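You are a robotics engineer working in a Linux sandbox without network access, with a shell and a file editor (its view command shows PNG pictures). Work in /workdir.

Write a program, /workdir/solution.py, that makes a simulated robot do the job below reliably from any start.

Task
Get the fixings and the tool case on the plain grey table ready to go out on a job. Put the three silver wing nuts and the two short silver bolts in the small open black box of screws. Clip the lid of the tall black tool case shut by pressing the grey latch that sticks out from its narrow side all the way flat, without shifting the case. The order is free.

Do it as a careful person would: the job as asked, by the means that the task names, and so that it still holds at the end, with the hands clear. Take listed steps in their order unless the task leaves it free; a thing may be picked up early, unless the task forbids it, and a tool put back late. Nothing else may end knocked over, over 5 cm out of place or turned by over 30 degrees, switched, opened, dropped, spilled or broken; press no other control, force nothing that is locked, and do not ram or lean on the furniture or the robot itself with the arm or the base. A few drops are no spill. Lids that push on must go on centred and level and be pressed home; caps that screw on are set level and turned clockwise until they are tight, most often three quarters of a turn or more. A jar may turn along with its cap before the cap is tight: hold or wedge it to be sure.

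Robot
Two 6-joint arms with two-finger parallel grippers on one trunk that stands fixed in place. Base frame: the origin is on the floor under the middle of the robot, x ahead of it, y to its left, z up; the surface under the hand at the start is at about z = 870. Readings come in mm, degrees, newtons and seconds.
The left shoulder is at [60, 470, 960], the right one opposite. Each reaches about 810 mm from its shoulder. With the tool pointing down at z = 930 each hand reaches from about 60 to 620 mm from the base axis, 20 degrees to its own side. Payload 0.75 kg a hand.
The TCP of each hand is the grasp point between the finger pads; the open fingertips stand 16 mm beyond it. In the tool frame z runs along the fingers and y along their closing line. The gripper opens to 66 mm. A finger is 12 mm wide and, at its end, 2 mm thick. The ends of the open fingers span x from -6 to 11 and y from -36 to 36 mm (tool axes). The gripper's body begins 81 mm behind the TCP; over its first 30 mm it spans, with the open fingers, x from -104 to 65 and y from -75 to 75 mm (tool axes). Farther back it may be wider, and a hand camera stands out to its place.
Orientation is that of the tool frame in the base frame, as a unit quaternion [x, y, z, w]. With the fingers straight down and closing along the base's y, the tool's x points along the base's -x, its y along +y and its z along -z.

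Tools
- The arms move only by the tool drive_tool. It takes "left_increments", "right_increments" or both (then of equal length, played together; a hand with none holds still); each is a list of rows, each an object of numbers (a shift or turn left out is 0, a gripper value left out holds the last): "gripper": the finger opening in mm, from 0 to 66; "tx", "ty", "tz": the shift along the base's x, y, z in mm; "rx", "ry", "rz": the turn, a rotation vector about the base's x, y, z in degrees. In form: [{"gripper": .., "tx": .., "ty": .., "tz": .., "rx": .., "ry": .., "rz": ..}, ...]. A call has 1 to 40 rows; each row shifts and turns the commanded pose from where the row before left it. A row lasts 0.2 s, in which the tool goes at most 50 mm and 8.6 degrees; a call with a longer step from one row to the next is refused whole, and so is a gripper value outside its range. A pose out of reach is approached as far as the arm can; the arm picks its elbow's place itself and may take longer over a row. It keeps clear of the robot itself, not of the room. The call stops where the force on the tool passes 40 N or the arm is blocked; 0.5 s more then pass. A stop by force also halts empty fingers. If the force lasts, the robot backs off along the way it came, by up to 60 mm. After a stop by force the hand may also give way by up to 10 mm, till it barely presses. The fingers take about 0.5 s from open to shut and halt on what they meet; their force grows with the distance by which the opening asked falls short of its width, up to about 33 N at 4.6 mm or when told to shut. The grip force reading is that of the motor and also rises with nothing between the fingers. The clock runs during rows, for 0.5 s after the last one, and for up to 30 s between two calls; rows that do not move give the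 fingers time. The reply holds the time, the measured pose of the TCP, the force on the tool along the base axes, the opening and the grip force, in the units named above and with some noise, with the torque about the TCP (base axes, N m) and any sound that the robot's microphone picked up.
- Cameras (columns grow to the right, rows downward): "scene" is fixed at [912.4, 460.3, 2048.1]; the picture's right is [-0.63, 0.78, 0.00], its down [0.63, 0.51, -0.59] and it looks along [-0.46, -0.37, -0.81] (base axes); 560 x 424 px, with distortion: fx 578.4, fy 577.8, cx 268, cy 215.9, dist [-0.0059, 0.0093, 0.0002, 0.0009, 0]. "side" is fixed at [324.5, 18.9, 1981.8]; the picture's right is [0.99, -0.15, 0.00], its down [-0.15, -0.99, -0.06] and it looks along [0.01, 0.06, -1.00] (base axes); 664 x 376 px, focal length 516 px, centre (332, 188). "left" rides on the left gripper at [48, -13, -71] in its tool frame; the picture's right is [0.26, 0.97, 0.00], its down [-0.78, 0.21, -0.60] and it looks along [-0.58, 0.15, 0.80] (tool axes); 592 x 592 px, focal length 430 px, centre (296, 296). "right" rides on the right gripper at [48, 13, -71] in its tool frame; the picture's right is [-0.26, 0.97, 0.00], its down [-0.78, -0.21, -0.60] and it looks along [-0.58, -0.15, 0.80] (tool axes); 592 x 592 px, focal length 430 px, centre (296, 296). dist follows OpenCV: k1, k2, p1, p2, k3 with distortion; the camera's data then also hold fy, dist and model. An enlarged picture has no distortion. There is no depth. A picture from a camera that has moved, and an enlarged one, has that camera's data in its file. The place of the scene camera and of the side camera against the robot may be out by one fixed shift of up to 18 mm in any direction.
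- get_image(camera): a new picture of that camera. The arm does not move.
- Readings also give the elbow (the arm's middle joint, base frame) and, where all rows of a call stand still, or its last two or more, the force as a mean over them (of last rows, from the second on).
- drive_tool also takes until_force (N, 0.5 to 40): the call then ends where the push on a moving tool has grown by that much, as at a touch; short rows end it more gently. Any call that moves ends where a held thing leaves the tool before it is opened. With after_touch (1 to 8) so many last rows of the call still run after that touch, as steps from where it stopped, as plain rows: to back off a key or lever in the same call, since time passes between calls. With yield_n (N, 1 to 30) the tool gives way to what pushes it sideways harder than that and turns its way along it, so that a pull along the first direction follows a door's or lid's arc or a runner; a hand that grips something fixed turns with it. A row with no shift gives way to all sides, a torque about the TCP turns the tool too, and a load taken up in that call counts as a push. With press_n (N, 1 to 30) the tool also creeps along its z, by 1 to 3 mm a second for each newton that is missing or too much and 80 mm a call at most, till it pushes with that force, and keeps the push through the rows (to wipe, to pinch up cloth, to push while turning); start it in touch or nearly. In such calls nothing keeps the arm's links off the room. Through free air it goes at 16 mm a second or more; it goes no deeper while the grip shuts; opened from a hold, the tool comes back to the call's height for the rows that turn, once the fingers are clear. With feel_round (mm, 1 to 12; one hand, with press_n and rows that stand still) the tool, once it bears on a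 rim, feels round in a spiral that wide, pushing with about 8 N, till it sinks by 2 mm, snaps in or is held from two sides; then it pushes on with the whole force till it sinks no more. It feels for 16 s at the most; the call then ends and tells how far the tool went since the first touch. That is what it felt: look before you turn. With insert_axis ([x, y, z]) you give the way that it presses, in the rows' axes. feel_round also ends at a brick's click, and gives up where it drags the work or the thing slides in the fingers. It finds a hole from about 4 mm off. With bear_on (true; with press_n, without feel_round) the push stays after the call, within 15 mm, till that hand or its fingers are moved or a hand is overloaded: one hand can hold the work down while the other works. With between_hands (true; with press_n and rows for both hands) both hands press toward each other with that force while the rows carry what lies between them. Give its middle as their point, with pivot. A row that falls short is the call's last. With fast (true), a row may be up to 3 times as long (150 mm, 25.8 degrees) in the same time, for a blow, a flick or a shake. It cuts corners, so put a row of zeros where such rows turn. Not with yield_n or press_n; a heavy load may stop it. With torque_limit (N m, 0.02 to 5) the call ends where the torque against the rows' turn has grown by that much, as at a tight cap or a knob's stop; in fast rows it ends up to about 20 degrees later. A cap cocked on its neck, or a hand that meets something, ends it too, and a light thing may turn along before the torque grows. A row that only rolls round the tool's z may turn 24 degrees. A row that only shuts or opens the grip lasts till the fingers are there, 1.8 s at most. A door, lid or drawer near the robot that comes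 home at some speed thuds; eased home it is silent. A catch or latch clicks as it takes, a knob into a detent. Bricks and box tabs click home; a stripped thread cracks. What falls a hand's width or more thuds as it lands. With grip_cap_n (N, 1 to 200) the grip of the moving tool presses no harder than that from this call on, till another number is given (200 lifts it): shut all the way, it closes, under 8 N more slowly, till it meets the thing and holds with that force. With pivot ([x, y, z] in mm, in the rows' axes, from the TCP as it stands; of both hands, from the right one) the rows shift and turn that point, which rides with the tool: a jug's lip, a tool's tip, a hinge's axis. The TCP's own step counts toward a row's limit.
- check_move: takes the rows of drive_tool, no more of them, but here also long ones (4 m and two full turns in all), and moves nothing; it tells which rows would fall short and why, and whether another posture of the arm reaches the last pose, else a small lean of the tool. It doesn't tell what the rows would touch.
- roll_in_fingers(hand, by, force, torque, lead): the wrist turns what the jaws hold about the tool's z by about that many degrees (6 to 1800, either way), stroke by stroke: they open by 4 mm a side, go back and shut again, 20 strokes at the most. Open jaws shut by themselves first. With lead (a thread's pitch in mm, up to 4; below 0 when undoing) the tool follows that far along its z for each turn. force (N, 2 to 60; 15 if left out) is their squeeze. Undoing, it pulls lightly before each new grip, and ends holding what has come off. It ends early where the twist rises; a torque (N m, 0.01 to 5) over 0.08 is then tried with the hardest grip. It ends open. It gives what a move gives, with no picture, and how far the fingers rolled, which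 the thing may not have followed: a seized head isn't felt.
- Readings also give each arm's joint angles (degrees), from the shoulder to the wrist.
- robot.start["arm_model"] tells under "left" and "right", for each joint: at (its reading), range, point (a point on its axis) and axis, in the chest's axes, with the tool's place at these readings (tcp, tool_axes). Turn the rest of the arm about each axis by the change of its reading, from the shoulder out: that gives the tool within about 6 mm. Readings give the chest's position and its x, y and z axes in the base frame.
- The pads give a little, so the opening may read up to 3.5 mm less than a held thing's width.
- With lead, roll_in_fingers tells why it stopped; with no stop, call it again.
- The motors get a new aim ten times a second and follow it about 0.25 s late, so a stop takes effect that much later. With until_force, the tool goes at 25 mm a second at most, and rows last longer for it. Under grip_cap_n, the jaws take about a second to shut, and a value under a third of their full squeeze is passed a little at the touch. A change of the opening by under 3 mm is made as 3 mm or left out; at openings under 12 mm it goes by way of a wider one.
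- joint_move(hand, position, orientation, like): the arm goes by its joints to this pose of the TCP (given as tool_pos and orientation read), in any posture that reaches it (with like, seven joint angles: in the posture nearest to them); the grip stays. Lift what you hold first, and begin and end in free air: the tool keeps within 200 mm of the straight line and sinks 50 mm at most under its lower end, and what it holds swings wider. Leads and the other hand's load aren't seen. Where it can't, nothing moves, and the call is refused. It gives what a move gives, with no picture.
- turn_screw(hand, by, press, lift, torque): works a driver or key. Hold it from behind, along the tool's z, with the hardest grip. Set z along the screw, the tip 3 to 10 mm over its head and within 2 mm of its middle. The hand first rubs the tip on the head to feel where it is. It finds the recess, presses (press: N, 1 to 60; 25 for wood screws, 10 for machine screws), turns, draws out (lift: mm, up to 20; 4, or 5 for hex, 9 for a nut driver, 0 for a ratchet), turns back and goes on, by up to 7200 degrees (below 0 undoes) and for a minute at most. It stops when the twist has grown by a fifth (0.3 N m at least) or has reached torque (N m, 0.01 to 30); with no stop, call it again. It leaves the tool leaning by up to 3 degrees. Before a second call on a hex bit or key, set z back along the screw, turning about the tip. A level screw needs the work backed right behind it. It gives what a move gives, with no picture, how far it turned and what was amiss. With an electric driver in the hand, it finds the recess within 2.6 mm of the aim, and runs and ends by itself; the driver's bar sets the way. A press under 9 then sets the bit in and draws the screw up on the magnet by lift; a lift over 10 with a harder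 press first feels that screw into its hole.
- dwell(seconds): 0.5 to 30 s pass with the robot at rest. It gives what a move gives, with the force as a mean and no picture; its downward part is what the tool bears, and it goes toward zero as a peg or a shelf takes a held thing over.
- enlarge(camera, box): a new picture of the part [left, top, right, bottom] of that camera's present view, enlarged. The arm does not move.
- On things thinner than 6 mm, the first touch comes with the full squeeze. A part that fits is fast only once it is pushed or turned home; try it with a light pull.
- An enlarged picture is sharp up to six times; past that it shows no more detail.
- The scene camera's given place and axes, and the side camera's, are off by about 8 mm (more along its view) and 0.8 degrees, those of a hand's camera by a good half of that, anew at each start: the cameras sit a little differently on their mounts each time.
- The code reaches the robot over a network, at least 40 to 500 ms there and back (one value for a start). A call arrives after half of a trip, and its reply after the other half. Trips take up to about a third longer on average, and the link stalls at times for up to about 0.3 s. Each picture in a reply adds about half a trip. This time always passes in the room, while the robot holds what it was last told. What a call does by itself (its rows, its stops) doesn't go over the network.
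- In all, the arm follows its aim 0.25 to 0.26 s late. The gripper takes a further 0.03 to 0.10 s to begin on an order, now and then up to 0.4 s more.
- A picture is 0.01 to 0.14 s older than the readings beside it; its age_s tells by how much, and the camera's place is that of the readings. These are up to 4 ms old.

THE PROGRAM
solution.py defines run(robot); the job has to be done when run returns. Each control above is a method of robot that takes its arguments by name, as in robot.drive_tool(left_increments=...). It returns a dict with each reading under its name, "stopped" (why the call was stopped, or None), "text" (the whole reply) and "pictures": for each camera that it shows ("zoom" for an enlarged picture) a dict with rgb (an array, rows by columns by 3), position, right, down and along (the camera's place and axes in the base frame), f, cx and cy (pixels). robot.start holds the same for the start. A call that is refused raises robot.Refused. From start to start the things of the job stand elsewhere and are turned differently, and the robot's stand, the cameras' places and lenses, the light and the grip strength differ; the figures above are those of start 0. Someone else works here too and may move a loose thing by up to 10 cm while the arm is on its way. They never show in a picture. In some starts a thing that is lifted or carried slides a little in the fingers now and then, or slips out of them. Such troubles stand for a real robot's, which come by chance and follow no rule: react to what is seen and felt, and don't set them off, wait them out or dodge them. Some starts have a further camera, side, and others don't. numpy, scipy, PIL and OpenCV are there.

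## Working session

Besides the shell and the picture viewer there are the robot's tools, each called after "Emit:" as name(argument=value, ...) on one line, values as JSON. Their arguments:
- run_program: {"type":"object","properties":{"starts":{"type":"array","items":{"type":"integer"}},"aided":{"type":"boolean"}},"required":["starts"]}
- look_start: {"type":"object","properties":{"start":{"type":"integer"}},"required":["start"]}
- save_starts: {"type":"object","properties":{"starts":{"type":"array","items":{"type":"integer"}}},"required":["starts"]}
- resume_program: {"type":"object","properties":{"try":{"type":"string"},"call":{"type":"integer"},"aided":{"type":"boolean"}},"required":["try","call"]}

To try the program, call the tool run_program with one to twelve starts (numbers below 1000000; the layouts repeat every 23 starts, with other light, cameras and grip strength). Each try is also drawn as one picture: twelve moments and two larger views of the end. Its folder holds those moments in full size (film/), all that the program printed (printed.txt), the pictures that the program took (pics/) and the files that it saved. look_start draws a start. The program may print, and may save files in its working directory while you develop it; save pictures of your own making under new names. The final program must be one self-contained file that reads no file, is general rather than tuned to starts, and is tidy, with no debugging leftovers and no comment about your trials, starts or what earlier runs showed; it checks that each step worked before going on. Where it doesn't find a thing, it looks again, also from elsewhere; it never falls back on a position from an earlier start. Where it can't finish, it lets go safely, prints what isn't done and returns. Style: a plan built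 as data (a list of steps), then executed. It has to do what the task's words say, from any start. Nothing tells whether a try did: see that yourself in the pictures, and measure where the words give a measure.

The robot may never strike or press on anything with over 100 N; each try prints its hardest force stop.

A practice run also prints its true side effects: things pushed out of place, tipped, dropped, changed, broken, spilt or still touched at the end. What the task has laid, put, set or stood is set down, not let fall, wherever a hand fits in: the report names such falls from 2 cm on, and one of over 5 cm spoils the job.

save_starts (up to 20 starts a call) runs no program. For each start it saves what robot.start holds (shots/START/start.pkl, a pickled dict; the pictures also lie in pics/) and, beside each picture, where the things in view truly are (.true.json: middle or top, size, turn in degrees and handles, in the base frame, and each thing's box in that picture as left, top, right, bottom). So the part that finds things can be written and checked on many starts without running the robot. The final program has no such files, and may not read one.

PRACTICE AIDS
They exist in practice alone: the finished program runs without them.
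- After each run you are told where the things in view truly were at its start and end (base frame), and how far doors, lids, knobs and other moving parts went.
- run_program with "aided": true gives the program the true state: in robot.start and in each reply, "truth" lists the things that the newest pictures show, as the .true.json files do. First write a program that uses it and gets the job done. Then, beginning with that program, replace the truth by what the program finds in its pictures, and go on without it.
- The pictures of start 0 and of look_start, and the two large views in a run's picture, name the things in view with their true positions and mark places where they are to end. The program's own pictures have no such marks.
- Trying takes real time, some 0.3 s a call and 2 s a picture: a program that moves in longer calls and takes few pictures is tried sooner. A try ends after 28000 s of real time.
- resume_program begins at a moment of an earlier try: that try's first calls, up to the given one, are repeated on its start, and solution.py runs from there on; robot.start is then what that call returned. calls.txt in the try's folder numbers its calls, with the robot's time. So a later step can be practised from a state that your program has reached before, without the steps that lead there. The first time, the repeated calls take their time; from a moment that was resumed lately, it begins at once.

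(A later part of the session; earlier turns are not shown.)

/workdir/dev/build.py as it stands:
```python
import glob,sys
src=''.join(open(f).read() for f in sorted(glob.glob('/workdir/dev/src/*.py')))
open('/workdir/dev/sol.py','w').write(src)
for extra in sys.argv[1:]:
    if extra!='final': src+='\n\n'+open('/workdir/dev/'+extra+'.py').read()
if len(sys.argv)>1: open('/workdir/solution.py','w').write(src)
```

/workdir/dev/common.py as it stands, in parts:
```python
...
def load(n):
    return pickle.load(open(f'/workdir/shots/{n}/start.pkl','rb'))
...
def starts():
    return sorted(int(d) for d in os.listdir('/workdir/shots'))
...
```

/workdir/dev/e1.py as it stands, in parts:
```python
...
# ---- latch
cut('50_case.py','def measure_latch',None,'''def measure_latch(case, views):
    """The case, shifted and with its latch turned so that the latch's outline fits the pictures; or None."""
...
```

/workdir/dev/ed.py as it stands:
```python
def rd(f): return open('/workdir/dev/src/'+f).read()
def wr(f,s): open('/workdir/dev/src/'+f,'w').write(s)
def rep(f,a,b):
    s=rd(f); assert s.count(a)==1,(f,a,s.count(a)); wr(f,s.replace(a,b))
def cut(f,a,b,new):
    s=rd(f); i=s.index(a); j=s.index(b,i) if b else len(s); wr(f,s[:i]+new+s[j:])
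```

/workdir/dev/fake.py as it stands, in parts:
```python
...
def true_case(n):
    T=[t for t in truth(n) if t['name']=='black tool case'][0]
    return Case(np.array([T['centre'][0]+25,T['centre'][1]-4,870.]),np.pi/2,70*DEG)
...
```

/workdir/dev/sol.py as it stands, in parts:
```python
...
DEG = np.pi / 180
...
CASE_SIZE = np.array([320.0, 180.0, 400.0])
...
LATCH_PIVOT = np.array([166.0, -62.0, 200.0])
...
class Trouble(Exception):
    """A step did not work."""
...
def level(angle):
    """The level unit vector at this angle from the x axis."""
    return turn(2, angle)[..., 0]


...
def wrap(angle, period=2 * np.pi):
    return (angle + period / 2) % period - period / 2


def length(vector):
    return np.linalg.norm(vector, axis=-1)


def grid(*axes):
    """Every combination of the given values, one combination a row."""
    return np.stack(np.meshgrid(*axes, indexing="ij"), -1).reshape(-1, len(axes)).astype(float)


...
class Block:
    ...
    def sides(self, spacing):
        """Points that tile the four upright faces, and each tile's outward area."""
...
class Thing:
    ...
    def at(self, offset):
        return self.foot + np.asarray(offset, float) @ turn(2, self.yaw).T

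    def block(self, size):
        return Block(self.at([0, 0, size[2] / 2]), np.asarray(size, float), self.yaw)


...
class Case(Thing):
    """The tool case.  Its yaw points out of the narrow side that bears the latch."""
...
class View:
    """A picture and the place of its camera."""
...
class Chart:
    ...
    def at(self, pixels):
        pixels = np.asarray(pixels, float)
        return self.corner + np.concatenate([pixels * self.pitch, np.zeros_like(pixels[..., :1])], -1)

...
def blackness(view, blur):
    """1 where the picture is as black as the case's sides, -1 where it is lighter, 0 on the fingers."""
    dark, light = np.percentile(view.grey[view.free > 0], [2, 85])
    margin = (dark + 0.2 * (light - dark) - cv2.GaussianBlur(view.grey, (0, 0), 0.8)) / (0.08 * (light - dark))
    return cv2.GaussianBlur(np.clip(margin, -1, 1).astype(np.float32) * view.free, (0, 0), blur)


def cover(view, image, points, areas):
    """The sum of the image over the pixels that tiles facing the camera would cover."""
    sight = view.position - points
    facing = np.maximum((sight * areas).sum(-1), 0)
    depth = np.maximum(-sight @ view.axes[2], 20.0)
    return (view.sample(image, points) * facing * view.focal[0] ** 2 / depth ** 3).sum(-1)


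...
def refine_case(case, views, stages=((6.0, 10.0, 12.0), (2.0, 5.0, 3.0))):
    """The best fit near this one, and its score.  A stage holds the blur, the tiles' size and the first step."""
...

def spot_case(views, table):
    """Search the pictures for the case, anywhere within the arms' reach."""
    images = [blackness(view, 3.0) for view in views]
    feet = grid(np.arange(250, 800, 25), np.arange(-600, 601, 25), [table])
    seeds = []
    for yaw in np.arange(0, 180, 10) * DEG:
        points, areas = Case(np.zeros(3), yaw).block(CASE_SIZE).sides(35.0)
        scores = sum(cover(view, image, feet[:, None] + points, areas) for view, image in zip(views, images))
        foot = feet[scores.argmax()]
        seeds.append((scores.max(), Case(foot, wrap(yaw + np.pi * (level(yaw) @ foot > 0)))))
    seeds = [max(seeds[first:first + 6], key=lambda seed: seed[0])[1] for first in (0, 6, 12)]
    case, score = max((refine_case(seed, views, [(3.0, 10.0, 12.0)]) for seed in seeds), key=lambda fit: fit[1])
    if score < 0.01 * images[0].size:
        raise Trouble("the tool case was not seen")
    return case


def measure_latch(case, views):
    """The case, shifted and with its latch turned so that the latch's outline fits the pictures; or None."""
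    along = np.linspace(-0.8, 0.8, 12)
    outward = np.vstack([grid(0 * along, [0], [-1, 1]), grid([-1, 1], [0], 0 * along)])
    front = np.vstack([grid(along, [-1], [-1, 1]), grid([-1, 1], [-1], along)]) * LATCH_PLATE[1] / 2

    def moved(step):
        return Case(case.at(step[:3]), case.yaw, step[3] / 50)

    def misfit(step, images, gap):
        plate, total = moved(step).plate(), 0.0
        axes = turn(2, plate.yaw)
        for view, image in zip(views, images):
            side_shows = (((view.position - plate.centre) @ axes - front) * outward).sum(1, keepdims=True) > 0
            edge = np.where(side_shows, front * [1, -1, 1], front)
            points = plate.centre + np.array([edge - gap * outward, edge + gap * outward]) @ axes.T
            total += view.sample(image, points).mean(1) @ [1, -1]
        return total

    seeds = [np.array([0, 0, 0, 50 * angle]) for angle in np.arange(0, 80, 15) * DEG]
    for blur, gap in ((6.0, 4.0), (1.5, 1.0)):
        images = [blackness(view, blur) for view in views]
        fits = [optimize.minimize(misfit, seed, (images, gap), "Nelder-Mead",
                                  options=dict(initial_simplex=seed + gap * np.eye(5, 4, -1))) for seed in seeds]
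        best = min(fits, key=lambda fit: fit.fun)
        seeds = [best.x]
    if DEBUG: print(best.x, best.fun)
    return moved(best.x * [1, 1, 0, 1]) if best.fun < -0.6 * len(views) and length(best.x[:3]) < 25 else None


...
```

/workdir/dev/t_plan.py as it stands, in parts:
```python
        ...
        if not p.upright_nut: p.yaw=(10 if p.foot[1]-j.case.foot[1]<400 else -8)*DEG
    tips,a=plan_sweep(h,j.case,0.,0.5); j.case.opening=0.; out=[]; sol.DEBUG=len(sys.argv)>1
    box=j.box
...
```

```bash
cd /workdir/dev; sed -i 's/tips,a=plan_sweep(h,j.case,0.,0.5); //' t_plan.py; (timeout 500 python3 t_plan.py 2>&1 | cut -c1-230); python3 build.py devtail trace exp_full
```

```text
0 4s | rel 4/6/-17 7/14/0 4/14/18 6/14/-20 7/14/0
1 3s | rel 5/6/-17 7/14/0 5/14/16 7/15/-16 7/14/0
2 4s | rel 4/6/-17 7/16/-4 5/14/16 5/14/-18 7/15/-4
3 4s [2 h -30 t 39 l  0 sk-80 c5 r581] | rel 5/6/-15 7/15/2 7/14/2 7/15/-14 7/14/4
4 4s | rel 5/8/-14 5/14/8 5/14/23 5/15/-12 5/14/9
5 5s | rel 4/6/-17 4/14/0 4/14/18 7/15/-16 7/14/0
6 7s | rel 4/6/-17 7/16/-4 4/14/15 5/14/-20 7/15/-4
7 4s [2 h -67 t 39 l  0 sk-30 c11 r548] | rel 4/6/-17 7/14/-2 5/14/15 6/14/-18 7/15/-2
8 6s [2 h-200 t-30 l  0 sk-30 c20 r541] | rel 5/7/-2 5/14/-5 5/14/11 5/14/-23 7/15/-2
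9 4s | rel 4/9/-15 5/15/4 4/14/25 5/16/-12 5/14/10
10 4s [4 h-165 t-15 l  0 sk5 c12 r482] | rel 5/6/-17 4/14/3 5/14/18 7/15/-16 7/14/2
11 3s | rel 4/6/-18 7/15/-2 6/14/14 6/14/-22 7/14/-2
12 3s [2 h  82 t-18 l -9 sk33 c9 r582] | rel 5/7/-16 4/14/5 5/14/25 7/15/-14 6/14/4
13 3s | rel 5/6/-17 7/14/0 3/14/18 7/15/-16 5/14/0
14 6s [0 h-227 t-36 l  0 sk20 c12 r412] [2 h-252 t -6 l  0 sk10 c10 r512] | rel 5/6/-15 5/14/-2 5/14/16 4/15/-18 4/15/-0
15 6s [1 h-232 t-39 l  0 sk40 c12 r448] | rel 5/7/-2 7/14/-7 4/14/12 5/14/-20 7/15/-2
16 9s [1 h-191 t-21 l  0 sk-85 c10 r541] [2 h-179 t-15 l  0 sk10 c8 r572] | rel 5/6/-17 8/14/0 4/14/18 5/14/-16 6/14/2
17 5s | rel 4/6/-17 7/14/-2 3/14/18 7/14/-18 6/14/-4
18 6s [2 h   2 t 30 l -6 sk-43 c19 r583] | rel 4/6/-17 7/14/-4 6/14/15 6/14/-18 6/14/-4
19 7s | rel 3/13/-6 4/14/-7 1/14/14 3/15/-18 3/15/-0
20 9s [2 h -17 t 21 l  0 sk0 c12 r525] | rel 3/6/1 2/14/0 3/14/10 4/15/-18 4/15/0
21 4s [2 h  21 t 33 l  0 sk-40 c24 r578] | rel 5/6/-17 7/15/-2 6/14/15 6/14/-18 7/15/-2
22 4s [2 h-225 t-42 l -3 sk-28 c8 r479] | rel 4/6/-17 7/14/0 8/14/15 7/15/-16 7/14/0
```

Emit:
run_program(starts=[11,15,100,101,102,103,104,105,106,107])

```text
start 11: the program ran to its end; ended at 362 s after 181 calls; force stops 0; side effects: none; picture: runs/021_start11/film.png
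truly, at the start (base frame, mm): wing nut middle [380.0, 209.0, 880.0], turned 33.0 degrees; box of wood screws middle [444.0, 73.0, 896.0], turned 4.0 degrees; wing nut middle [433.0, 255.0, 880.0], turned -159.0 degrees; wing nut middle [365.0, -7.0, 880.0], turned 97.0 degrees; short hex bolt middle [347.0, 162.0, 874.0], turned -90.0 degrees; short hex bolt middle [313.0, 42.0, 874.0], turned -90.0 degrees; tool case catch middle [525.0, -95.0, 1070.0], turned to 70.0 degrees (shut 0.0, open 80.0); black tool case middle [445.0, -286.0, 1090.0], turned 90.0 degrees; tool case lid middle [549.0, -291.0, 1072.0], turned to 0.0 degrees (shut 0.0, open 170.0); left magnet knob middle [623.0, -475.0, 921.0], turned to 0.0 degrees (shut 0.0, open 180.0); magnetic board comb middle [628.0, -557.0, 882.0], slid to 0.0 (shut 0.0, open 9.0)
truly, at the end (base frame, mm): wing nut middle [477.0, 74.0, 883.0], turned 97.0 degrees; box of wood screws middle [444.0, 73.0, 896.0], turned 4.0 degrees; wing nut middle [445.0, 71.0, 882.0], turned 101.0 degrees; wing nut middle [458.0, 76.0, 879.0], turned 103.0 degrees; short hex bolt middle [462.0, 93.0, 878.0], turned 54.0 degrees; short hex bolt middle [432.0, 67.0, 878.0], turned 101.0 degrees; tool case catch middle [497.0, -122.0, 1070.0], turned to -0.0 degrees (shut 0.0, open 80.0); black tool case middle [443.0, -288.0, 1090.0], turned 91.0 degrees; tool case lid middle [547.0, -292.0, 1072.0], turned to 0.0 degrees (shut 0.0, open 170.0)
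truly, parts that move: tool case catch turns from 0 (shut) to 80 (open) degrees: 70 at the start, -0 to 70 on the way, -0 at the end; tool case lid turns from 0 (shut) to 170 (open) degrees: 0 at the start, 0 to 0 on the way, 0 at the end; left magnet knob turns from 0 (shut) to 180 (open) degrees: 0 at the start, 0 to 0 on the way, 0 at the end; magnetic board comb slides from 0 (shut) to 9 (open) mm: 0 at the start, 0 to 0 on the way, 0 at the end; middle outfeed drawer slides from 0 (shut) to 220 (open) mm: 0 at the start, 0 to 0 on the way, 0 at the end

start 15: the program ran to its end; ended at 379 s after 185 calls; force stops 0; side effects: none; picture: runs/021_start15/film.png
truly, at the start (base frame, mm): wing nut middle [406.0, 236.0, 880.0], turned -79.0 degrees; box of wood screws middle [454.0, 67.0, 896.0], turned -93.0 degrees; wing nut middle [536.0, 158.0, 880.0], turned -92.0 degrees; wing nut middle [380.0, -30.0, 880.0], turned -29.0 degrees; short hex bolt middle [347.0, 162.0, 874.0], turned -90.0 degrees; short hex bolt middle [313.0, 42.0, 874.0], turned -90.0 degrees; tool case catch middle [525.0, -95.0, 1070.0], turned to 70.0 degrees (shut 0.0, open 80.0); black tool case middle [445.0, -286.0, 1090.0], turned 90.0 degrees; tool case lid middle [549.0, -291.0, 1072.0], turned to 0.0 degrees (shut 0.0, open 170.0); left magnet knob middle [623.0, -475.0, 921.0], turned to 0.0 degrees (shut 0.0, open 180.0); magnetic board comb middle [628.0, -557.0, 882.0], slid to 0.0 (shut 0.0, open 9.0)
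truly, at the end (base frame, mm): wing nut middle [449.0, 66.0, 888.0], turned -173.0 degrees; box of wood screws middle [454.0, 67.0, 896.0], turned -93.0 degrees; wing nut middle [466.0, 62.0, 878.0], turned 88.0 degrees; wing nut middle [438.0, 53.0, 882.0], turned 33.0 degrees; short hex bolt middle [433.0, 63.0, 878.0], turned 155.0 degrees; short hex bolt middle [445.0, 29.0, 878.0], turned 80.0 degrees; tool case catch middle [499.0, -124.0, 1070.0], turned to -0.0 degrees (shut 0.0, open 80.0); black tool case middle [444.0, -290.0, 1090.0], turned 90.0 degrees; tool case lid middle [548.0, -293.0, 1072.0], turned to 0.0 degrees (shut 0.0, open 170.0); left outfeed drawer middle [364.0, 635.0, 726.0], slid to 0.0 (shut 0.0, open 220.0)
truly, parts that move: tool case catch turns from 0 (shut) to 80 (open) degrees: 70 at the start, -0 to 70 on the way, -0 at the end; tool case lid turns from 0 (shut) to 170 (open) degrees: 0 at the start, 0 to 0 on the way, 0 at the end; left magnet knob turns from 0 (shut) to 180 (open) degrees: 0 at the start, 0 to 0 on the way, 0 at the end; magnetic board comb slides from 0 (shut) to 9 (open) mm: 0 at the start, 0 to 0 on the way, 0 at the end; middle outfeed drawer slides from 0 (shut) to 220 (open) mm: 0 at the start, 0 to 0 on the way, 0 at the end; right outfeed drawer slides from 0 (shut) to 220 (open) mm: 0 at the start, 0 to 0 on the way, 0 at the end; left outfeed drawer slides from 0 (shut) to 220 (open) mm: 0 at the start, 0 to 0 on the way, 0 at the end

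start 100: the program ran to its end; ended at 406 s after 180 calls; force stops 0; side effects: none; picture: runs/021_start100/film.png
truly, at the start (base frame, mm): wing nut middle [431.0, 285.0, 880.0], turned 113.0 degrees; box of wood screws middle [491.0, 107.0, 896.0], turned -15.0 degrees; wing nut middle [512.0, 198.0, 880.0], turned -107.0 degrees; wing nut middle [477.0, 4.0, 880.0], turned 10.0 degrees; short hex bolt middle [347.0, 212.0, 874.0], turned -90.0 degrees; short hex bolt middle [313.0, 92.0, 874.0], turned -90.0 degrees; tool case catch middle [525.0, -45.0, 1070.0], turned to 70.0 degrees (shut 0.0, open 80.0); black tool case middle [445.0, -236.0, 1090.0], turned 90.0 degrees; tool case lid middle [549.0, -241.0, 1072.0], turned to 0.0 degrees (shut 0.0, open 170.0); left magnet knob middle [623.0, -425.0, 921.0], turned to 0.0 degrees (shut 0.0, open 180.0); magnetic board comb middle [628.0, -507.0, 882.0], slid to 0.0 (shut 0.0, open 9.0)
truly, at the end (base frame, mm): wing nut middle [522.0, 106.0, 880.0], turned 61.0 degrees; box of wood screws middle [489.0, 108.0, 896.0], turned -14.0 degrees; wing nut middle [470.0, 107.0, 883.0], turned 76.0 degrees; wing nut middle [509.0, 117.0, 883.0], turned -57.0 degrees; short hex bolt middle [494.0, 84.0, 877.0], turned 85.0 degrees; short hex bolt middle [524.0, 89.0, 878.0], turned 156.0 degrees; tool case catch middle [499.0, -72.0, 1070.0], turned to -0.0 degrees (shut 0.0, open 80.0); black tool case middle [443.0, -238.0, 1090.0], turned 91.0 degrees; tool case lid middle [548.0, -242.0, 1072.0], turned to 0.0 degrees (shut 0.0, open 170.0)
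truly, parts that move: tool case catch turns from 0 (shut) to 80 (open) degrees: 70 at the start, -0 to 70 on the way, -0 at the end; tool case lid turns from 0 (shut) to 170 (open) degrees: 0 at the start, 0 to 0 on the way, 0 at the end; left magnet knob turns from 0 (shut) to 180 (open) degrees: 0 at the start, 0 to 0 on the way, 0 at the end; magnetic board comb slides from 0 (shut) to 9 (open) mm: 0 at the start, 0 to 0 on the way, 0 at the end; middle outfeed drawer slides from 0 (shut) to 220 (open) mm: 0 at the start, 0 to 0 on the way, 0 at the end

start 101: the program ran to its end; ended at 384 s after 184 calls; force stops 0; side effects: none; picture: runs/021_start101/film.png
truly, at the start (base frame, mm): wing nut middle [420.0, 279.0, 880.0], turned 136.0 degrees; box of wood screws middle [459.0, 23.0, 896.0], turned 91.0 degrees; wing nut middle [431.0, 175.0, 880.0], turned -24.0 degrees; wing nut middle [308.0, -49.0, 880.0], turned -145.0 degrees; short hex bolt middle [297.0, 162.0, 874.0], turned -90.0 degrees; short hex bolt middle [263.0, 42.0, 874.0], turned -90.0 degrees; tool case catch middle [475.0, -95.0, 1070.0], turned to 70.0 degrees (shut 0.0, open 80.0); black tool case middle [395.0, -286.0, 1090.0], turned 90.0 degrees; tool case lid middle [499.0, -291.0, 1072.0], turned to 0.0 degrees (shut 0.0, open 170.0); left magnet knob middle [573.0, -475.0, 921.0], turned to 0.0 degrees (shut 0.0, open 180.0); magnetic board comb middle [578.0, -557.0, 882.0], slid to 0.0 (shut 0.0, open 9.0); large magnetic feather board middle [621.0, -501.0, 890.0], turned -39.0 degrees; right magnet knob middle [656.0, -543.0, 921.0], turned to 0.0 degrees (shut 0.0, open 180.0)
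truly, at the end (base frame, mm): wing nut middle [459.0, -8.0, 883.0], turned 2.0 degrees; box of wood screws middle [459.0, 24.0, 896.0], turned 91.0 degrees; wing nut middle [461.0, 35.0, 883.0], turned 5.0 degrees; wing nut middle [470.0, 16.0, 883.0], turned -180.0 degrees; short hex bolt middle [439.0, 20.0, 877.0], turned 162.0 degrees; short hex bolt middle [455.0, -20.0, 878.0], turned 82.0 degrees; tool case catch middle [447.0, -123.0, 1070.0], turned to -0.0 degrees (shut 0.0, open 80.0); black tool case middle [393.0, -289.0, 1090.0], turned 91.0 degrees; tool case lid middle [497.0, -292.0, 1072.0], turned to 0.0 degrees (shut 0.0, open 170.0); push block middle [612.0, 413.0, 931.0], turned -127.0 degrees; left magnet knob middle [573.0, -475.0, 921.0], turned to 0.0 degrees (shut 0.0, open 180.0); right outfeed drawer middle [314.0, -387.0, 726.0], slid to 0.0 (shut 0.0, open 220.0)
truly, parts that move: tool case catch turns from 0 (shut) to 80 (open) degrees: 70 at the start, -0 to 70 on the way, -0 at the end; tool case lid turns from 0 (shut) to 170 (open) degrees: 0 at the start, 0 to 0 on the way, 0 at the end; left magnet knob turns from 0 (shut) to 180 (open) degrees: 0 at the start, 0 to 0 on the way, 0 at the end; magnetic board comb slides from 0 (shut) to 9 (open) mm: 0 at the start, 0 to 0 on the way, 0 at the end; right magnet knob turns from 0 (shut) to 180 (open) degrees: 0 at the start, 0 to 0 on the way, 0 at the end; middle outfeed drawer slides from 0 (shut) to 220 (open) mm: 0 at the start, 0 to 0 on the way, 0 at the end; small magnetic board comb slides from 0 (shut) to 8 (open) mm: -0 at the start, -0 to -0 on the way, -0 at the end; right outfeed drawer slides from 0 (shut) to 220 (open) mm: 0 at the start, 0 to 0 on the way,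 0 at the end

start 102: the program ran to its end; ended at 438 s after 182 calls; force stops 0; side effects: none; picture: runs/021_start102/film.png
truly, at the start (base frame, mm): wing nut middle [290.0, 84.0, 880.0], turned 7.0 degrees; box of wood screws middle [443.0, 133.0, 896.0], turned 104.0 degrees; wing nut middle [471.0, 261.0, 880.0], turned -73.0 degrees; wing nut middle [416.0, -62.0, 880.0], turned 81.0 degrees; short hex bolt middle [297.0, 162.0, 874.0], turned -90.0 degrees; short hex bolt middle [263.0, 42.0, 874.0], turned -90.0 degrees; tool case catch middle [475.0, -95.0, 1070.0], turned to 70.0 degrees (shut 0.0, open 80.0); black tool case middle [395.0, -286.0, 1090.0], turned 90.0 degrees; tool case lid middle [499.0, -291.0, 1072.0], turned to 0.0 degrees (shut 0.0, open 170.0); left magnet knob middle [573.0, -475.0, 921.0], turned to 0.0 degrees (shut 0.0, open 180.0); magnetic board comb middle [578.0, -557.0, 882.0], slid to 0.0 (shut 0.0, open 9.0); large magnetic feather board middle [621.0, -501.0, 890.0], turned -39.0 degrees; right magnet knob middle [656.0, -543.0, 921.0], turned to 0.0 degrees (shut 0.0, open 180.0)
truly, at the end (base frame, mm): wing nut middle [440.0, 151.0, 883.0], turned 14.0 degrees; box of wood screws middle [443.0, 133.0, 896.0], turned 104.0 degrees; wing nut middle [431.0, 120.0, 880.0], turned -79.0 degrees; wing nut middle [453.0, 117.0, 880.0], turned -45.0 degrees; short hex bolt middle [441.0, 141.0, 878.0], turned -78.0 degrees; short hex bolt middle [469.0, 115.0, 878.0], turned -32.0 degrees; tool case catch middle [447.0, -124.0, 1070.0], turned to -0.0 degrees (shut 0.0, open 80.0); black tool case middle [393.0, -290.0, 1090.0], turned 91.0 degrees; tool case lid middle [497.0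, -293.0, 1072.0], turned to 0.0 degrees (shut 0.0, open 170.0); push block middle [612.0, 413.0, 931.0], turned -127.0 degrees; left magnet knob middle [573.0, -475.0, 921.0], turned to 0.0 degrees (shut 0.0, open 180.0); right outfeed drawer middle [314.0, -387.0, 726.0], slid to 0.0 (shut 0.0, open 220.0)
truly, parts that move: tool case catch turns from 0 (shut) to 80 (open) degrees: 70 at the start, -0 to 70 on the way, -0 at the end; tool case lid turns from 0 (shut) to 170 (open) degrees: 0 at the start, 0 to 0 on the way, 0 at the end; left magnet knob turns from 0 (shut) to 180 (open) degrees: 0 at the start, 0 to 0 on the way, 0 at the end; magnetic board comb slides from 0 (shut) to 9 (open) mm: 0 at the start, 0 to 0 on the way, 0 at the end; right magnet knob turns from 0 (shut) to 180 (open) degrees: 0 at the start, 0 to 0 on the way, 0 at the end; middle outfeed drawer slides from 0 (shut) to 220 (open) mm: 0 at the start, 0 to 0 on the way, 0 at the end; small magnetic board comb slides from 0 (shut) to 8 (open) mm: -0 at the start, -0 to -0 on the way, -0 at the end; right outfeed drawer slides from 0 (shut) to 220 (open) mm: 0 at the start, 0 to 0 on the way, 0 at the end

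start 103: the program ran to its end; ended at 7 s after 3 calls; force stops 0; side effects: none; picture: runs/021_start103/film.png
truly, at the start (base frame, mm): wing nut middle [380.0, 209.0, 880.0], turned 33.0 degrees; box of wood screws middle [444.0, 73.0, 896.0], turned 4.0 degrees; wing nut middle [433.0, 255.0, 880.0], turned -159.0 degrees; wing nut middle [365.0, -7.0, 880.0], turned 97.0 degrees; short hex bolt middle [347.0, 162.0, 874.0], turned -90.0 degrees; short hex bolt middle [313.0, 42.0, 874.0], turned -90.0 degrees; tool case catch middle [525.0, -95.0, 1070.0], turned to 70.0 degrees (shut 0.0, open 80.0); black tool case middle [445.0, -286.0, 1090.0], turned 90.0 degrees; tool case lid middle [549.0, -291.0, 1072.0], turned to 0.0 degrees (shut 0.0, open 170.0); left magnet knob middle [623.0, -475.0, 921.0], turned to 0.0 degrees (shut 0.0, open 180.0); magnetic board comb middle [628.0, -557.0, 882.0], slid to 0.0 (shut 0.0, open 9.0)
truly, at the end (base frame, mm): wing nut middle [380.0, 209.0, 880.0], turned 33.0 degrees; box of wood screws middle [444.0, 73.0, 896.0], turned 4.0 degrees; wing nut middle [433.0, 255.0, 880.0], turned -159.0 degrees; wing nut middle [365.0, -7.0, 880.0], turned 97.0 degrees; short hex bolt middle [347.0, 162.0, 874.0], turned -90.0 degrees; short hex bolt middle [313.0, 42.0, 874.0], turned -90.0 degrees; tool case catch middle [525.0, -95.0, 1070.0], turned to 70.0 degrees (shut 0.0, open 80.0); black tool case middle [445.0, -286.0, 1090.0], turned 90.0 degrees; tool case lid middle [549.0, -291.0, 1072.0], turned to 0.0 degrees (shut 0.0, open 170.0)
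truly, parts that move: tool case catch turns from 0 (shut) to 80 (open) degrees: 70 at the start, 70 to 70 on the way, 70 at the end; tool case lid turns from 0 (shut) to 170 (open) degrees: 0 at the start, 0 to 0 on the way, 0 at the end; left magnet knob turns from 0 (shut) to 180 (open) degrees: 0 at the start, 0 to 0 on the way, 0 at the end; magnetic board comb slides from 0 (shut) to 9 (open) mm: 0 at the start, 0 to 0 on the way, 0 at the end
T: survey the tab 0 there is no place to look from
T: survey the tab 1 there is no place to look from
T: survey the tab 2 there is no place to look from
Not done: survey the table (there is no place to look from).
Not begun: swing the latch most of the way; press the latch flat; put part 1 of 5 in the box; put part 2 of 5 in the box; put part 3 of 5 in the box; put part 4 of 5 in the box; put part 5 of 5 in the box; see that no part is left on the table; draw the hand back

start 104: the program ran to its end; ended at 365 s after 183 calls; force stops 0; side effects: none; picture: runs/021_start104/film.png
truly, at the start (base frame, mm): wing nut middle [456.0, 239.0, 880.0], turned 12.0 degrees; box of wood screws middle [416.0, 27.0, 896.0], turned 154.0 degrees; wing nut middle [507.0, 172.0, 880.0], turned 32.0 degrees; wing nut middle [413.0, -67.0, 880.0], turned 49.0 degrees; short hex bolt middle [347.0, 162.0, 874.0], turned -90.0 degrees; short hex bolt middle [313.0, 42.0, 874.0], turned -90.0 degrees; tool case catch middle [525.0, -95.0, 1070.0], turned to 70.0 degrees (shut 0.0, open 80.0); black tool case middle [445.0, -286.0, 1090.0], turned 90.0 degrees; tool case lid middle [549.0, -291.0, 1072.0], turned to 0.0 degrees (shut 0.0, open 170.0)
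truly, at the end (base frame, mm): wing nut middle [402.0, 27.0, 878.0], turned 122.0 degrees; box of wood screws middle [416.0, 28.0, 896.0], turned 153.0 degrees; wing nut middle [439.0, 15.0, 883.0], turned 156.0 degrees; wing nut middle [421.0, 30.0, 883.0], turned 81.0 degrees; short hex bolt middle [412.0, 3.0, 878.0], turned 69.0 degrees; short hex bolt middle [444.0, 38.0, 877.0], turned 86.0 degrees; tool case catch middle [499.0, -122.0, 1070.0], turned to -0.0 degrees (shut 0.0, open 80.0); black tool case middle [444.0, -288.0, 1090.0], turned 90.0 degrees; tool case lid middle [548.0, -292.0, 1072.0], turned to 0.0 degrees (shut 0.0, open 170.0)
truly, parts that move: tool case catch turns from 0 (shut) to 80 (open) degrees: 70 at the start, -0 to 70 on the way, -0 at the end; tool case lid turns from 0 (shut) to 170 (open) degrees: 0 at the start, 0 to 0 on the way, 0 at the end; middle outfeed drawer slides from 0 (shut) to 220 (open) mm: 0 at the start, 0 to 0 on the way, 0 at the end; left magnet knob turns from 0 (shut) to 180 (open) degrees: 0 at the start, 0 to 0 on the way, 0 at the end; right outfeed drawer slides from 0 (shut) to 220 (open) mm: 0 at the start, 0 to 0 on the way, 0 at the end

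start 105: the program ran to its end; ended at 391 s after 185 calls; force stops 0; side effects: none; picture: runs/021_start105/film.png
truly, at the start (base frame, mm): wing nut middle [283.0, 92.0, 880.0], turned 127.0 degrees; box of wood screws middle [383.0, 57.0, 896.0], turned 30.0 degrees; wing nut middle [417.0, 297.0, 880.0], turned -35.0 degrees; wing nut middle [324.0, -30.0, 880.0], turned 14.0 degrees; short hex bolt middle [297.0, 162.0, 874.0], turned -90.0 degrees; short hex bolt middle [263.0, 42.0, 874.0], turned -90.0 degrees; tool case catch middle [475.0, -95.0, 1070.0], turned to 70.0 degrees (shut 0.0, open 80.0); black tool case middle [395.0, -286.0, 1090.0], turned 90.0 degrees; tool case lid middle [499.0, -291.0, 1072.0], turned to 0.0 degrees (shut 0.0, open 170.0); left magnet knob middle [573.0, -475.0, 921.0], turned to 0.0 degrees (shut 0.0, open 180.0); magnetic board comb middle [578.0, -557.0, 882.0], slid to 0.0 (shut 0.0, open 9.0); large magnetic feather board middle [621.0, -501.0, 890.0], turned -39.0 degrees; right magnet knob middle [656.0, -543.0, 921.0], turned to 0.0 degrees (shut 0.0, open 180.0)
truly, at the end (base frame, mm): wing nut middle [391.0, 61.0, 880.0], turned 112.0 degrees; box of wood screws middle [383.0, 57.0, 896.0], turned 30.0 degrees; wing nut middle [420.0, 78.0, 878.0], turned -67.0 degrees; wing nut middle [352.0, 65.0, 878.0], turned 31.0 degrees; short hex bolt middle [384.0, 70.0, 878.0], turned -82.0 degrees; short hex bolt middle [368.0, 46.0, 877.0], turned -52.0 degrees; tool case catch middle [448.0, -122.0, 1070.0], turned to -0.0 degrees (shut 0.0, open 80.0); black tool case middle [393.0, -288.0, 1090.0], turned 91.0 degrees; tool case lid middle [498.0, -291.0, 1072.0], turned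 to 0.0 degrees (shut 0.0, open 170.0); push block middle [612.0, 413.0, 931.0], turned -127.0 degrees; left magnet knob middle [573.0, -475.0, 921.0], turned to 0.0 degrees (shut 0.0, open 180.0); right outfeed drawer middle [314.0, -387.0, 726.0], slid to 0.0 (shut 0.0, open 220.0)
truly, parts that move: tool case catch turns from 0 (shut) to 80 (open) degrees: 70 at the start, -0 to 70 on the way, -0 at the end; tool case lid turns from 0 (shut) to 170 (open) degrees: 0 at the start, 0 to 0 on the way, 0 at the end; left magnet knob turns from 0 (shut) to 180 (open) degrees: 0 at the start, 0 to 0 on the way, 0 at the end; magnetic board comb slides from 0 (shut) to 9 (open) mm: 0 at the start, 0 to 0 on the way, 0 at the end; right magnet knob turns from 0 (shut) to 180 (open) degrees: 0 at the start, 0 to 0 on the way, 0 at the end; middle outfeed drawer slides from 0 (shut) to 220 (open) mm: 0 at the start, 0 to 0 on the way, 0 at the end; small magnetic board comb slides from 0 (shut) to 8 (open) mm: -0 at the start, -0 to -0 on the way, -0 at the end; right outfeed drawer slides from 0 (shut) to 220 (open) mm: 0 at the start, 0 to 0 on the way, 0 at the end

start 106: the program ran to its end; ended at 375 s after 187 calls; force stops 0; side effects: none; picture: runs/021_start106/film.png
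truly, at the start (base frame, mm): wing nut middle [537.0, 271.0, 880.0], turned 113.0 degrees; box of wood screws middle [485.0, 103.0, 896.0], turned 48.0 degrees; wing nut middle [495.0, 233.0, 880.0], turned 68.0 degrees; wing nut middle [387.0, 66.0, 880.0], turned -82.0 degrees; short hex bolt middle [347.0, 262.0, 874.0], turned -90.0 degrees; short hex bolt middle [313.0, 142.0, 874.0], turned -90.0 degrees; tool case catch middle [525.0, 5.0, 1070.0], turned to 70.0 degrees (shut 0.0, open 80.0); black tool case middle [445.0, -186.0, 1090.0], turned 90.0 degrees; tool case lid middle [549.0, -191.0, 1072.0], turned to 0.0 degrees (shut 0.0, open 170.0); left magnet knob middle [623.0, -375.0, 921.0], turned to 0.0 degrees (shut 0.0, open 180.0); magnetic board comb middle [628.0, -457.0, 882.0], slid to 0.0 (shut 0.0, open 9.0)
truly, at the end (base frame, mm): wing nut middle [480.0, 112.0, 884.0], turned 146.0 degrees; box of wood screws middle [485.0, 103.0, 896.0], turned 48.0 degrees; wing nut middle [510.0, 131.0, 883.0], turned -24.0 degrees; wing nut middle [455.0, 84.0, 883.0], turned -168.0 degrees; short hex bolt middle [494.0, 105.0, 883.0], turned -171.0 degrees; short hex bolt middle [477.0, 86.0, 877.0], turned -32.0 degrees; tool case catch middle [498.0, -21.0, 1070.0], turned to -0.0 degrees (shut 0.0, open 80.0); black tool case middle [443.0, -187.0, 1090.0], turned 91.0 degrees; tool case lid middle [548.0, -190.0, 1072.0], turned to 0.0 degrees (shut 0.0, open 170.0)
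truly, parts that move: tool case catch turns from 0 (shut) to 80 (open) degrees: 70 at the start, -0 to 70 on the way, -0 at the end; tool case lid turns from 0 (shut) to 170 (open) degrees: 0 at the start, 0 to 0 on the way, 0 at the end; left magnet knob turns from 0 (shut) to 180 (open) degrees: 0 at the start, 0 to 0 on the way, 0 at the end; magnetic board comb slides from 0 (shut) to 9 (open) mm: 0 at the start, 0 to 0 on the way, 0 at the end; middle outfeed drawer slides from 0 (shut) to 220 (open) mm: 0 at the start, 0 to 0 on the way, 0 at the end

start 107: the program ran to its end; ended at 454 s after 207 calls; force stops 0; side effects: none; picture: runs/021_start107/film.png
truly, at the start (base frame, mm): wing nut middle [406.0, 236.0, 880.0], turned -79.0 degrees; box of wood screws middle [454.0, 67.0, 896.0], turned -93.0 degrees; wing nut middle [536.0, 158.0, 880.0], turned -92.0 degrees; wing nut middle [380.0, -30.0, 880.0], turned -29.0 degrees; short hex bolt middle [347.0, 162.0, 874.0], turned -90.0 degrees; short hex bolt middle [313.0, 42.0, 874.0], turned -90.0 degrees; tool case catch middle [525.0, -95.0, 1070.0], turned to 70.0 degrees (shut 0.0, open 80.0); black tool case middle [445.0, -286.0, 1090.0], turned 90.0 degrees; tool case lid middle [549.0, -291.0, 1072.0], turned to 0.0 degrees (shut 0.0, open 170.0)
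truly, at the end (base frame, mm): wing nut middle [439.0, 55.0, 884.0], turned 1.0 degrees; box of wood screws middle [454.0, 67.0, 896.0], turned -93.0 degrees; wing nut middle [469.0, 63.0, 883.0], turned 116.0 degrees; wing nut middle [469.0, 85.0, 878.0], turned 138.0 degrees; short hex bolt middle [452.0, 51.0, 881.0], turned -40.0 degrees; short hex bolt middle [445.0, 41.0, 877.0], turned -85.0 degrees; tool case catch middle [500.0, -123.0, 1070.0], turned to -0.0 degrees (shut 0.0, open 80.0); black tool case middle [444.0, -289.0, 1090.0], turned 90.0 degrees; tool case lid middle [548.0, -293.0, 1072.0], turned to 0.0 degrees (shut 0.0, open 170.0)
truly, parts that move: tool case catch turns from 0 (shut) to 80 (open) degrees: 70 at the start, -0 to 70 on the way, -0 at the end; tool case lid turns from 0 (shut) to 170 (open) degrees: 0 at the start, 0 to 0 on the way, 0 at the end; middle outfeed drawer slides from 0 (shut) to 220 (open) mm: 0 at the start, 0 to 0 on the way, 0 at the end; left magnet knob turns from 0 (shut) to 180 (open) degrees: 0 at the start, 0 to 0 on the way, 0 at the end; right outfeed drawer slides from 0 (shut) to 220 (open) mm: 0 at the start, 0 to 0 on the way, 0 at the end
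T: put part 3 of  0 the part is no longer where it was seen
```

```bash
cd /workdir/dev; cut -c1-200 ../runs/021_start103/dbg.txt; cat ../runs/021_start103/printed.txt | cut -c1-200; ls ../runs/021_start103/pics
```

```text
== STEP find the tool case 0
  1 get_image {'camera': 'scene'}
>> spot_case case [ 469.4 -289.8  870. ] y-91.2 o-5.0
== STEP move the idle hand aside 0
  2 r t4 7  [175.1, -550.7, 1157.5] F [8.8, -2.8, 9.1] w 66.0 0.0  
  3 r t7 8  [212.4, -472.2, 1147.9] F [0.6, -1.6, 8.0] w 66.0 0.0  
== STEP survey the table 0
== TROUBLE there is no place to look from
== STEP survey the table 1
== TROUBLE there is no place to look from
== STEP survey the table 2
== TROUBLE there is no place to look from
T: survey the tab 0 there is no place to look from
T: survey the tab 1 there is no place to look from
T: survey the tab 2 there is no place to look from
Not done: survey the table (there is no place to look from).
Not begun: swing the latch most of the way; press the latch flat; put part 1 of 5 in the box; put part 2 of 5 in the box; put part 3 of 5 in the box; put part 4 of 5 in the box; put part 5 of 5 in the
000_left.json
000_left.png
000_right.json
000_right.png
000_scene.json
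000_scene.png
000_side.json
000_side.png
001_scene.json
001_scene.png
```

```bash
cd /workdir/dev; cat fake.py | head -40; cat t_case.py | head -40; cat draw.py; cat ../runs/021_start103/pics/001_scene.json | head -c 900
```

```text
# offline kinematic stand-in: only for checking planners (no pictures of its own)
from common import *
import sol
from sol import *
class Fake:
    class Refused(Exception): pass
    def __init__(s,n):
        s.start=load(n); s.r={k:v for k,v in s.start.items() if k not in('pictures','arm_model')}; s.rows=0; s.calls=0
    def drive_tool(s,left_increments=None,right_increments=None,**k):
        s.calls+=1; r=dict(s.r,stopped=None)
        for h,rows in(('left',left_increments),('right',right_increments)):
            for row in rows or []:
                s.rows+=1
                r[h+'_tool_pos']=np.array(r[h+'_tool_pos'])+[row.get(a,0) for a in('tx','ty','tz')]
                r[h+'_orientation']=(Rotation.from_rotvec([row.get(a,0) for a in('rx','ry','rz')],degrees=True)*Rotation.from_quat(r[h+'_orientation'])).as_quat()
                if 'gripper' in row: r[h+'_gripper_width']=row['gripper']
        s.r=r; return r
    def get_image(s,camera): return {'pictures':{camera:s.start['pictures'][camera]}}
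sol.JOINT_BAND[:]=0; sol.BAND_PER_REACH[:]=0; sol.SAG_PER_REACH[:]=0
def true_case(n):
    T=[t for t in truth(n) if t['name']=='black tool case'][0]
    return Case(np.array([T['centre'][0]+25,T['centre'][1]-4,870.]),np.pi/2,70*DEG)
def true_parts(n): return [Part(np.array(t['centre'][:2]+[870.]),t['yaw']*DEG,1,t['name']=='wing nut') for t in truth(n) if t['name'] in('wing nut','short hex bolt')]
def true_box(n): return [Thing(np.array(t['centre'][:2]+[870.]),t['yaw']*DEG) for t in truth(n) if t['name']=='box of wood screws'][0]
from common import *
from sol import *
import time
for n in starts():
    s=load(n); t0=time.time(); T=[t for t in truth(n) if t['name']=='black tool case'][0]
    c=spot_case([View(s['pictures']['scene'])],870.)
    e=c.at(LATCH_PIVOT)-(np.array(T['centre'])+[87,162,-20])
    print(n,e.round()[:2],round(c.yaw/DEG-90,1),'%.1fs'%(time.time()-t0),end=' | ')
from common import *
from sol import *
def draw_block(im,view,b,col=(0,255,0)):
    c=grid([-.5,.5],[-.5,.5],[-.5,.5]); P=b.centre+(c*b.size)@turn(2,b.yaw).T
    for i in range(8):
        for j in range(i):
            if np.abs(c[i]-c[j]).sum()==1:
                L=P[i]+np.linspace(0,1,20)[:,None]*(P[j]-P[i]); L=L[(L-view.position)@view.axes[2]>20]
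                if len(L)>1: cv2.polylines(im,[np.round(view.project(L)*8).astype(np.int32)],False,col,1,cv2.LINE_AA,3)
    return im
def draw_case(im,view,c,col=(0,255,0)):
    for b in c.blocks(): draw_block(im,view,b,col)
    return im
{"position": [1029.1, -141.4, 1629.5], "right": [0.0299, 0.9996, 0.0], "down": [0.6232, -0.0187, -0.7818], "along": [-0.7815, 0.0234, -0.6235], "f": 461.6, "cx": 268.0, "cy": 215.9, "fy": 461.1, "dist": [-0.0059, 0.0093, 0.0002, 0.0009, 0], "model": "radial", "age_s": 0.044}
```

View /workdir/runs/021_start103/pics/001_scene.png

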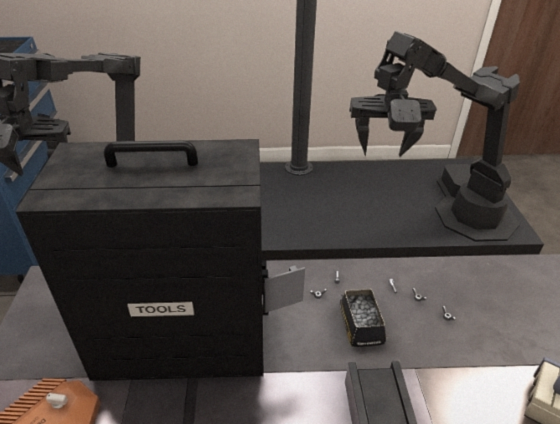

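Emit:
save_starts(starts=[103,200,201,202,203,204,205,206,207,208,209,210,211,212,213,214,215,216,217,218])

```text
shots/103: start.pkl, pics/000_scene.true.json, pics/000_right.true.json, pics/000_left.true.json, pics/000_side.true.json
shots/200: start.pkl, pics/000_scene.true.json, pics/000_right.true.json, pics/000_left.true.json, pics/000_side.true.json
shots/201: start.pkl, pics/000_scene.true.json, pics/000_right.true.json, pics/000_left.true.json, pics/000_side.true.json
shots/202: start.pkl, pics/000_scene.true.json, pics/000_right.true.json, pics/000_left.true.json, pics/000_side.true.json
shots/203: start.pkl, pics/000_scene.true.json, pics/000_right.true.json, pics/000_left.true.json, pics/000_side.true.json
shots/204: start.pkl, pics/000_scene.true.json, pics/000_right.true.json, pics/000_left.true.json, pics/000_side.true.json
shots/205: start.pkl, pics/000_scene.true.json, pics/000_right.true.json, pics/000_left.true.json, pics/000_side.true.json
shots/206: start.pkl, pics/000_scene.true.json, pics/000_right.true.json, pics/000_left.true.json, pics/000_side.true.json
shots/207: start.pkl, pics/000_scene.true.json, pics/000_right.true.json, pics/000_left.true.json, pics/000_side.true.json
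shots/208: start.pkl, pics/000_scene.true.json, pics/000_right.true.json, pics/000_left.true.json, pics/000_side.true.json
shots/209: start.pkl, pics/000_scene.true.json, pics/000_right.true.json, pics/000_left.true.json, pics/000_side.true.json
shots/210: start.pkl, pics/000_scene.true.json, pics/000_right.true.json, pics/000_left.true.json, pics/000_side.true.json
shots/211: start.pkl, pics/000_scene.true.json, pics/000_right.true.json, pics/000_left.true.json, pics/000_side.true.json
shots/212: start.pkl, pics/000_scene.true.json, pics/000_right.true.json, pics/000_left.true.json, pics/000_side.true.json
shots/213: start.pkl, pics/000_scene.true.json, pics/000_right.true.json, pics/000_left.true.json, pics/000_side.true.json
shots/214: start.pkl, pics/000_scene.true.json, pics/000_right.true.json, pics/000_left.true.json, pics/000_side.true.json
shots/215: start.pkl, pics/000_scene.true.json, pics/000_right.true.json, pics/000_left.true.json, pics/000_side.true.json
shots/216: start.pkl, pics/000_scene.true.json, pics/000_right.true.json, pics/000_left.true.json, pics/000_side.true.json
shots/217: start.pkl, pics/000_scene.true.json, pics/000_right.true.json, pics/000_left.true.json, pics/000_side.true.json
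shots/218: start.pkl, pics/000_scene.true.json, pics/000_right.true.json, pics/000_left.true.json, pics/000_side.true.json
```

Emit:
save_starts(starts=[220,221,222,223,224,225,226,227,228,229,230,231,232,233,234,235,236,237,238,239])

```text
shots/220: start.pkl, pics/000_scene.true.json, pics/000_right.true.json, pics/000_left.true.json, pics/000_side.true.json
shots/221: start.pkl, pics/000_scene.true.json, pics/000_right.true.json, pics/000_left.true.json, pics/000_side.true.json
shots/222: start.pkl, pics/000_scene.true.json, pics/000_right.true.json, pics/000_left.true.json, pics/000_side.true.json
shots/223: start.pkl, pics/000_scene.true.json, pics/000_right.true.json, pics/000_left.true.json, pics/000_side.true.json
shots/224: start.pkl, pics/000_scene.true.json, pics/000_right.true.json, pics/000_left.true.json, pics/000_side.true.json
shots/225: start.pkl, pics/000_scene.true.json, pics/000_right.true.json, pics/000_left.true.json, pics/000_side.true.json
shots/226: start.pkl, pics/000_scene.true.json, pics/000_right.true.json, pics/000_left.true.json, pics/000_side.true.json
shots/227: start.pkl, pics/000_scene.true.json, pics/000_right.true.json, pics/000_left.true.json, pics/000_side.true.json
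shots/228: start.pkl, pics/000_scene.true.json, pics/000_right.true.json, pics/000_left.true.json, pics/000_side.true.json
shots/229: start.pkl, pics/000_scene.true.json, pics/000_right.true.json, pics/000_left.true.json, pics/000_side.true.json
shots/230: start.pkl, pics/000_scene.true.json, pics/000_right.true.json, pics/000_left.true.json, pics/000_side.true.json
shots/231: start.pkl, pics/000_scene.true.json, pics/000_right.true.json, pics/000_left.true.json, pics/000_side.true.json
shots/232: start.pkl, pics/000_scene.true.json, pics/000_right.true.json, pics/000_left.true.json, pics/000_side.true.json
shots/233: start.pkl, pics/000_scene.true.json, pics/000_right.true.json, pics/000_left.true.json, pics/000_side.true.json
shots/234: start.pkl, pics/000_scene.true.json, pics/000_right.true.json, pics/000_left.true.json, pics/000_side.true.json
shots/235: start.pkl, pics/000_scene.true.json, pics/000_right.true.json, pics/000_left.true.json, pics/000_side.true.json
shots/236: start.pkl, pics/000_scene.true.json, pics/000_right.true.json, pics/000_left.true.json, pics/000_side.true.json
shots/237: start.pkl, pics/000_scene.true.json, pics/000_right.true.json, pics/000_left.true.json, pics/000_side.true.json
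shots/238: start.pkl, pics/000_scene.true.json, pics/000_right.true.json, pics/000_left.true.json, pics/000_side.true.json
shots/239: start.pkl, pics/000_scene.true.json, pics/000_right.true.json, pics/000_left.true.json, pics/000_side.true.json
```

```bash
cd /workdir/dev; python3 - <<'E'
from ed import *
cut('50_case.py','def spot_case(','def measure_latch(','''def spot_case(views, table):
    """Search the pictures for the case, anywhere within the arms' reach, with its latch toward the robot's middle."""
    def facing_in(foot, yaw):
        return Case(foot, wrap(yaw + np.pi * (level(yaw) @ foot > 0)))

    images = [blackness(view, 3.0) for view in views]
    feet = grid(np.arange(250, 800, 25), np.arange(-600, 601, 25), [table])
    seeds = []
    for yaw in np.arange(0, 180, 10) * DEG:
        points, areas = Case(np.zeros(3), yaw).block(CASE_SIZE).sides(35.0)
        scores = sum(cover(view, image, feet[:, None] + points, areas) for view, image in zip(views, images))
        seeds.append((scores.max(), facing_in(feet[scores.argmax()], yaw)))
    seeds = [max(seeds[first:first + 6], key=lambda seed: seed[0])[1] for first in (0, 6, 12)]
    case, score = max((refine_case(seed, views, [(3.0, 10.0, 12.0)]) for seed in seeds), key=lambda fit: fit[1])
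    if score < 0.01 * images[0].size:
        raise Trouble("the tool case was not seen")
    return facing_in(case.foot, case.yaw)


''')
E
python3 build.py; cat > t_case.py <<'E'
from common import *
from sol import *
import time,sys
from fake import true_case
for n in [s for s in starts() if s>=int(sys.argv[1])][int(sys.argv[2])::2]:
    s=load(n); T=true_case(n); p=s['pictures']['scene']
    c=spot_case([View(p)],870.); e=c.at(LATCH_PIVOT)-T.at(LATCH_PIVOT)
    print(n,e.round()[:2],round(c.yaw/DEG-90,1),'side' in s['pictures'],np.round(p['position']),'<<<' if length(e)>35 or abs(c.yaw/DEG-90)>5 else '')
E
sleep 20; ls ../shots | wc -l; (python3 t_case.py 100 0 > a.txt & python3 t_case.py 100 1 > b.txt; wait); cat a.txt b.txt
```

```text
72
103 [ 3. -1.] -1.2 True [1029. -141. 1630.] 
201 [  8. -37.] -0.5 True [ 861.  736. 1880.] <<<
203 [18. 22.] -4.4 True [ 626.  593. 1586.] 
205 [15. -9.] -0.1 True [ 568.  632. 1558.] 
207 [-27.  -4.] -0.4 True [-296.  214. 1678.] 
209 [-15.   7.] 0.9 True [-271.  315. 1668.] 
211 [ 11. -15.] 1.5 True [ 214.  570. 1692.] 
213 [ 2. 12.] -0.2 True [ 552.  768. 2049.] 
215 [21. 24.] 2.6 True [ 544.  602. 1591.] 
217 [-0. 11.] -3.0 True [ 366.  570. 1690.] 
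220 [22. -6.] -0.7 True [1000.  169. 2089.] 
222 [24.  3.] -0.5 True [ 896.  432. 2020.] 
224 [-7. 10.] -2.2 True [ 678.  437. 1743.] 
226 [ -4. -24.] -2.8 True [ 598.  489. 1716.] 
228 [ 0. -9.] 0.3 True [-255.  299. 1639.] 
230 [18. -1.] -2.5 True [1064.  -54. 1576.] 
232 [10. 13.] -0.4 True [ 850.  537. 1538.] 
234 [ 2. -3.] -1.3 True [ 764.  430. 1706.] 
236 [-1. -8.] -2.4 True [ 478.  728. 1580.] 
238 [18. -2.] 1.1 True [-309.  337. 1520.] 
200 [29. 34.] -2.2 True [ 922.  703. 1675.] <<<
202 [ 10. -15.] 2.2 True [ 807.   84. 1717.] 
204 [-1.  2.] -0.1 True [ 740.  465. 1732.] 
206 [-10.   1.] 0.3 True [ 815.  498. 2108.] 
208 [ 2. -2.] -0.6 True [ 999.   24. 1659.] 
210 [35. 28.] -0.3 True [ 921.  282. 1557.] <<<
212 [-10.  -0.] 0.2 True [ 750.  409. 1777.] 
214 [-1.  4.] -0.1 True [1152.  119. 1911.] 
216 [ 8. 12.] 1.4 True [ 821.   81. 1795.] 
218 [-1. -6.] -2.1 True [ 417.  533. 1673.] 
221 [11. 18.] -1.3 True [ 806.  540. 1523.] 
223 [  8. -16.] -6.4 True [ 631.  460. 1592.] <<<
225 [10.  6.] 2.8 True [ 910.  111. 1602.] 
227 [ 10. -10.] 0.4 True [1001.   55. 1698.] 
229 [-10.  27.] -3.1 True [ 590.  936. 1821.] 
231 [ -9. -11.] 2.0 True [ 920.  299. 1647.] 
233 [-13.  -9.] -0.1 True [ 724.  258. 1755.] 
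235 [-9.  5.] 0.2 True [ 843.  566. 1552.] 
237 [36. 13.] -1.6 True [1126.  533. 1692.] <<<
239 [-22. -22.] 1.8 True [ 856.  406. 1552.] 
```

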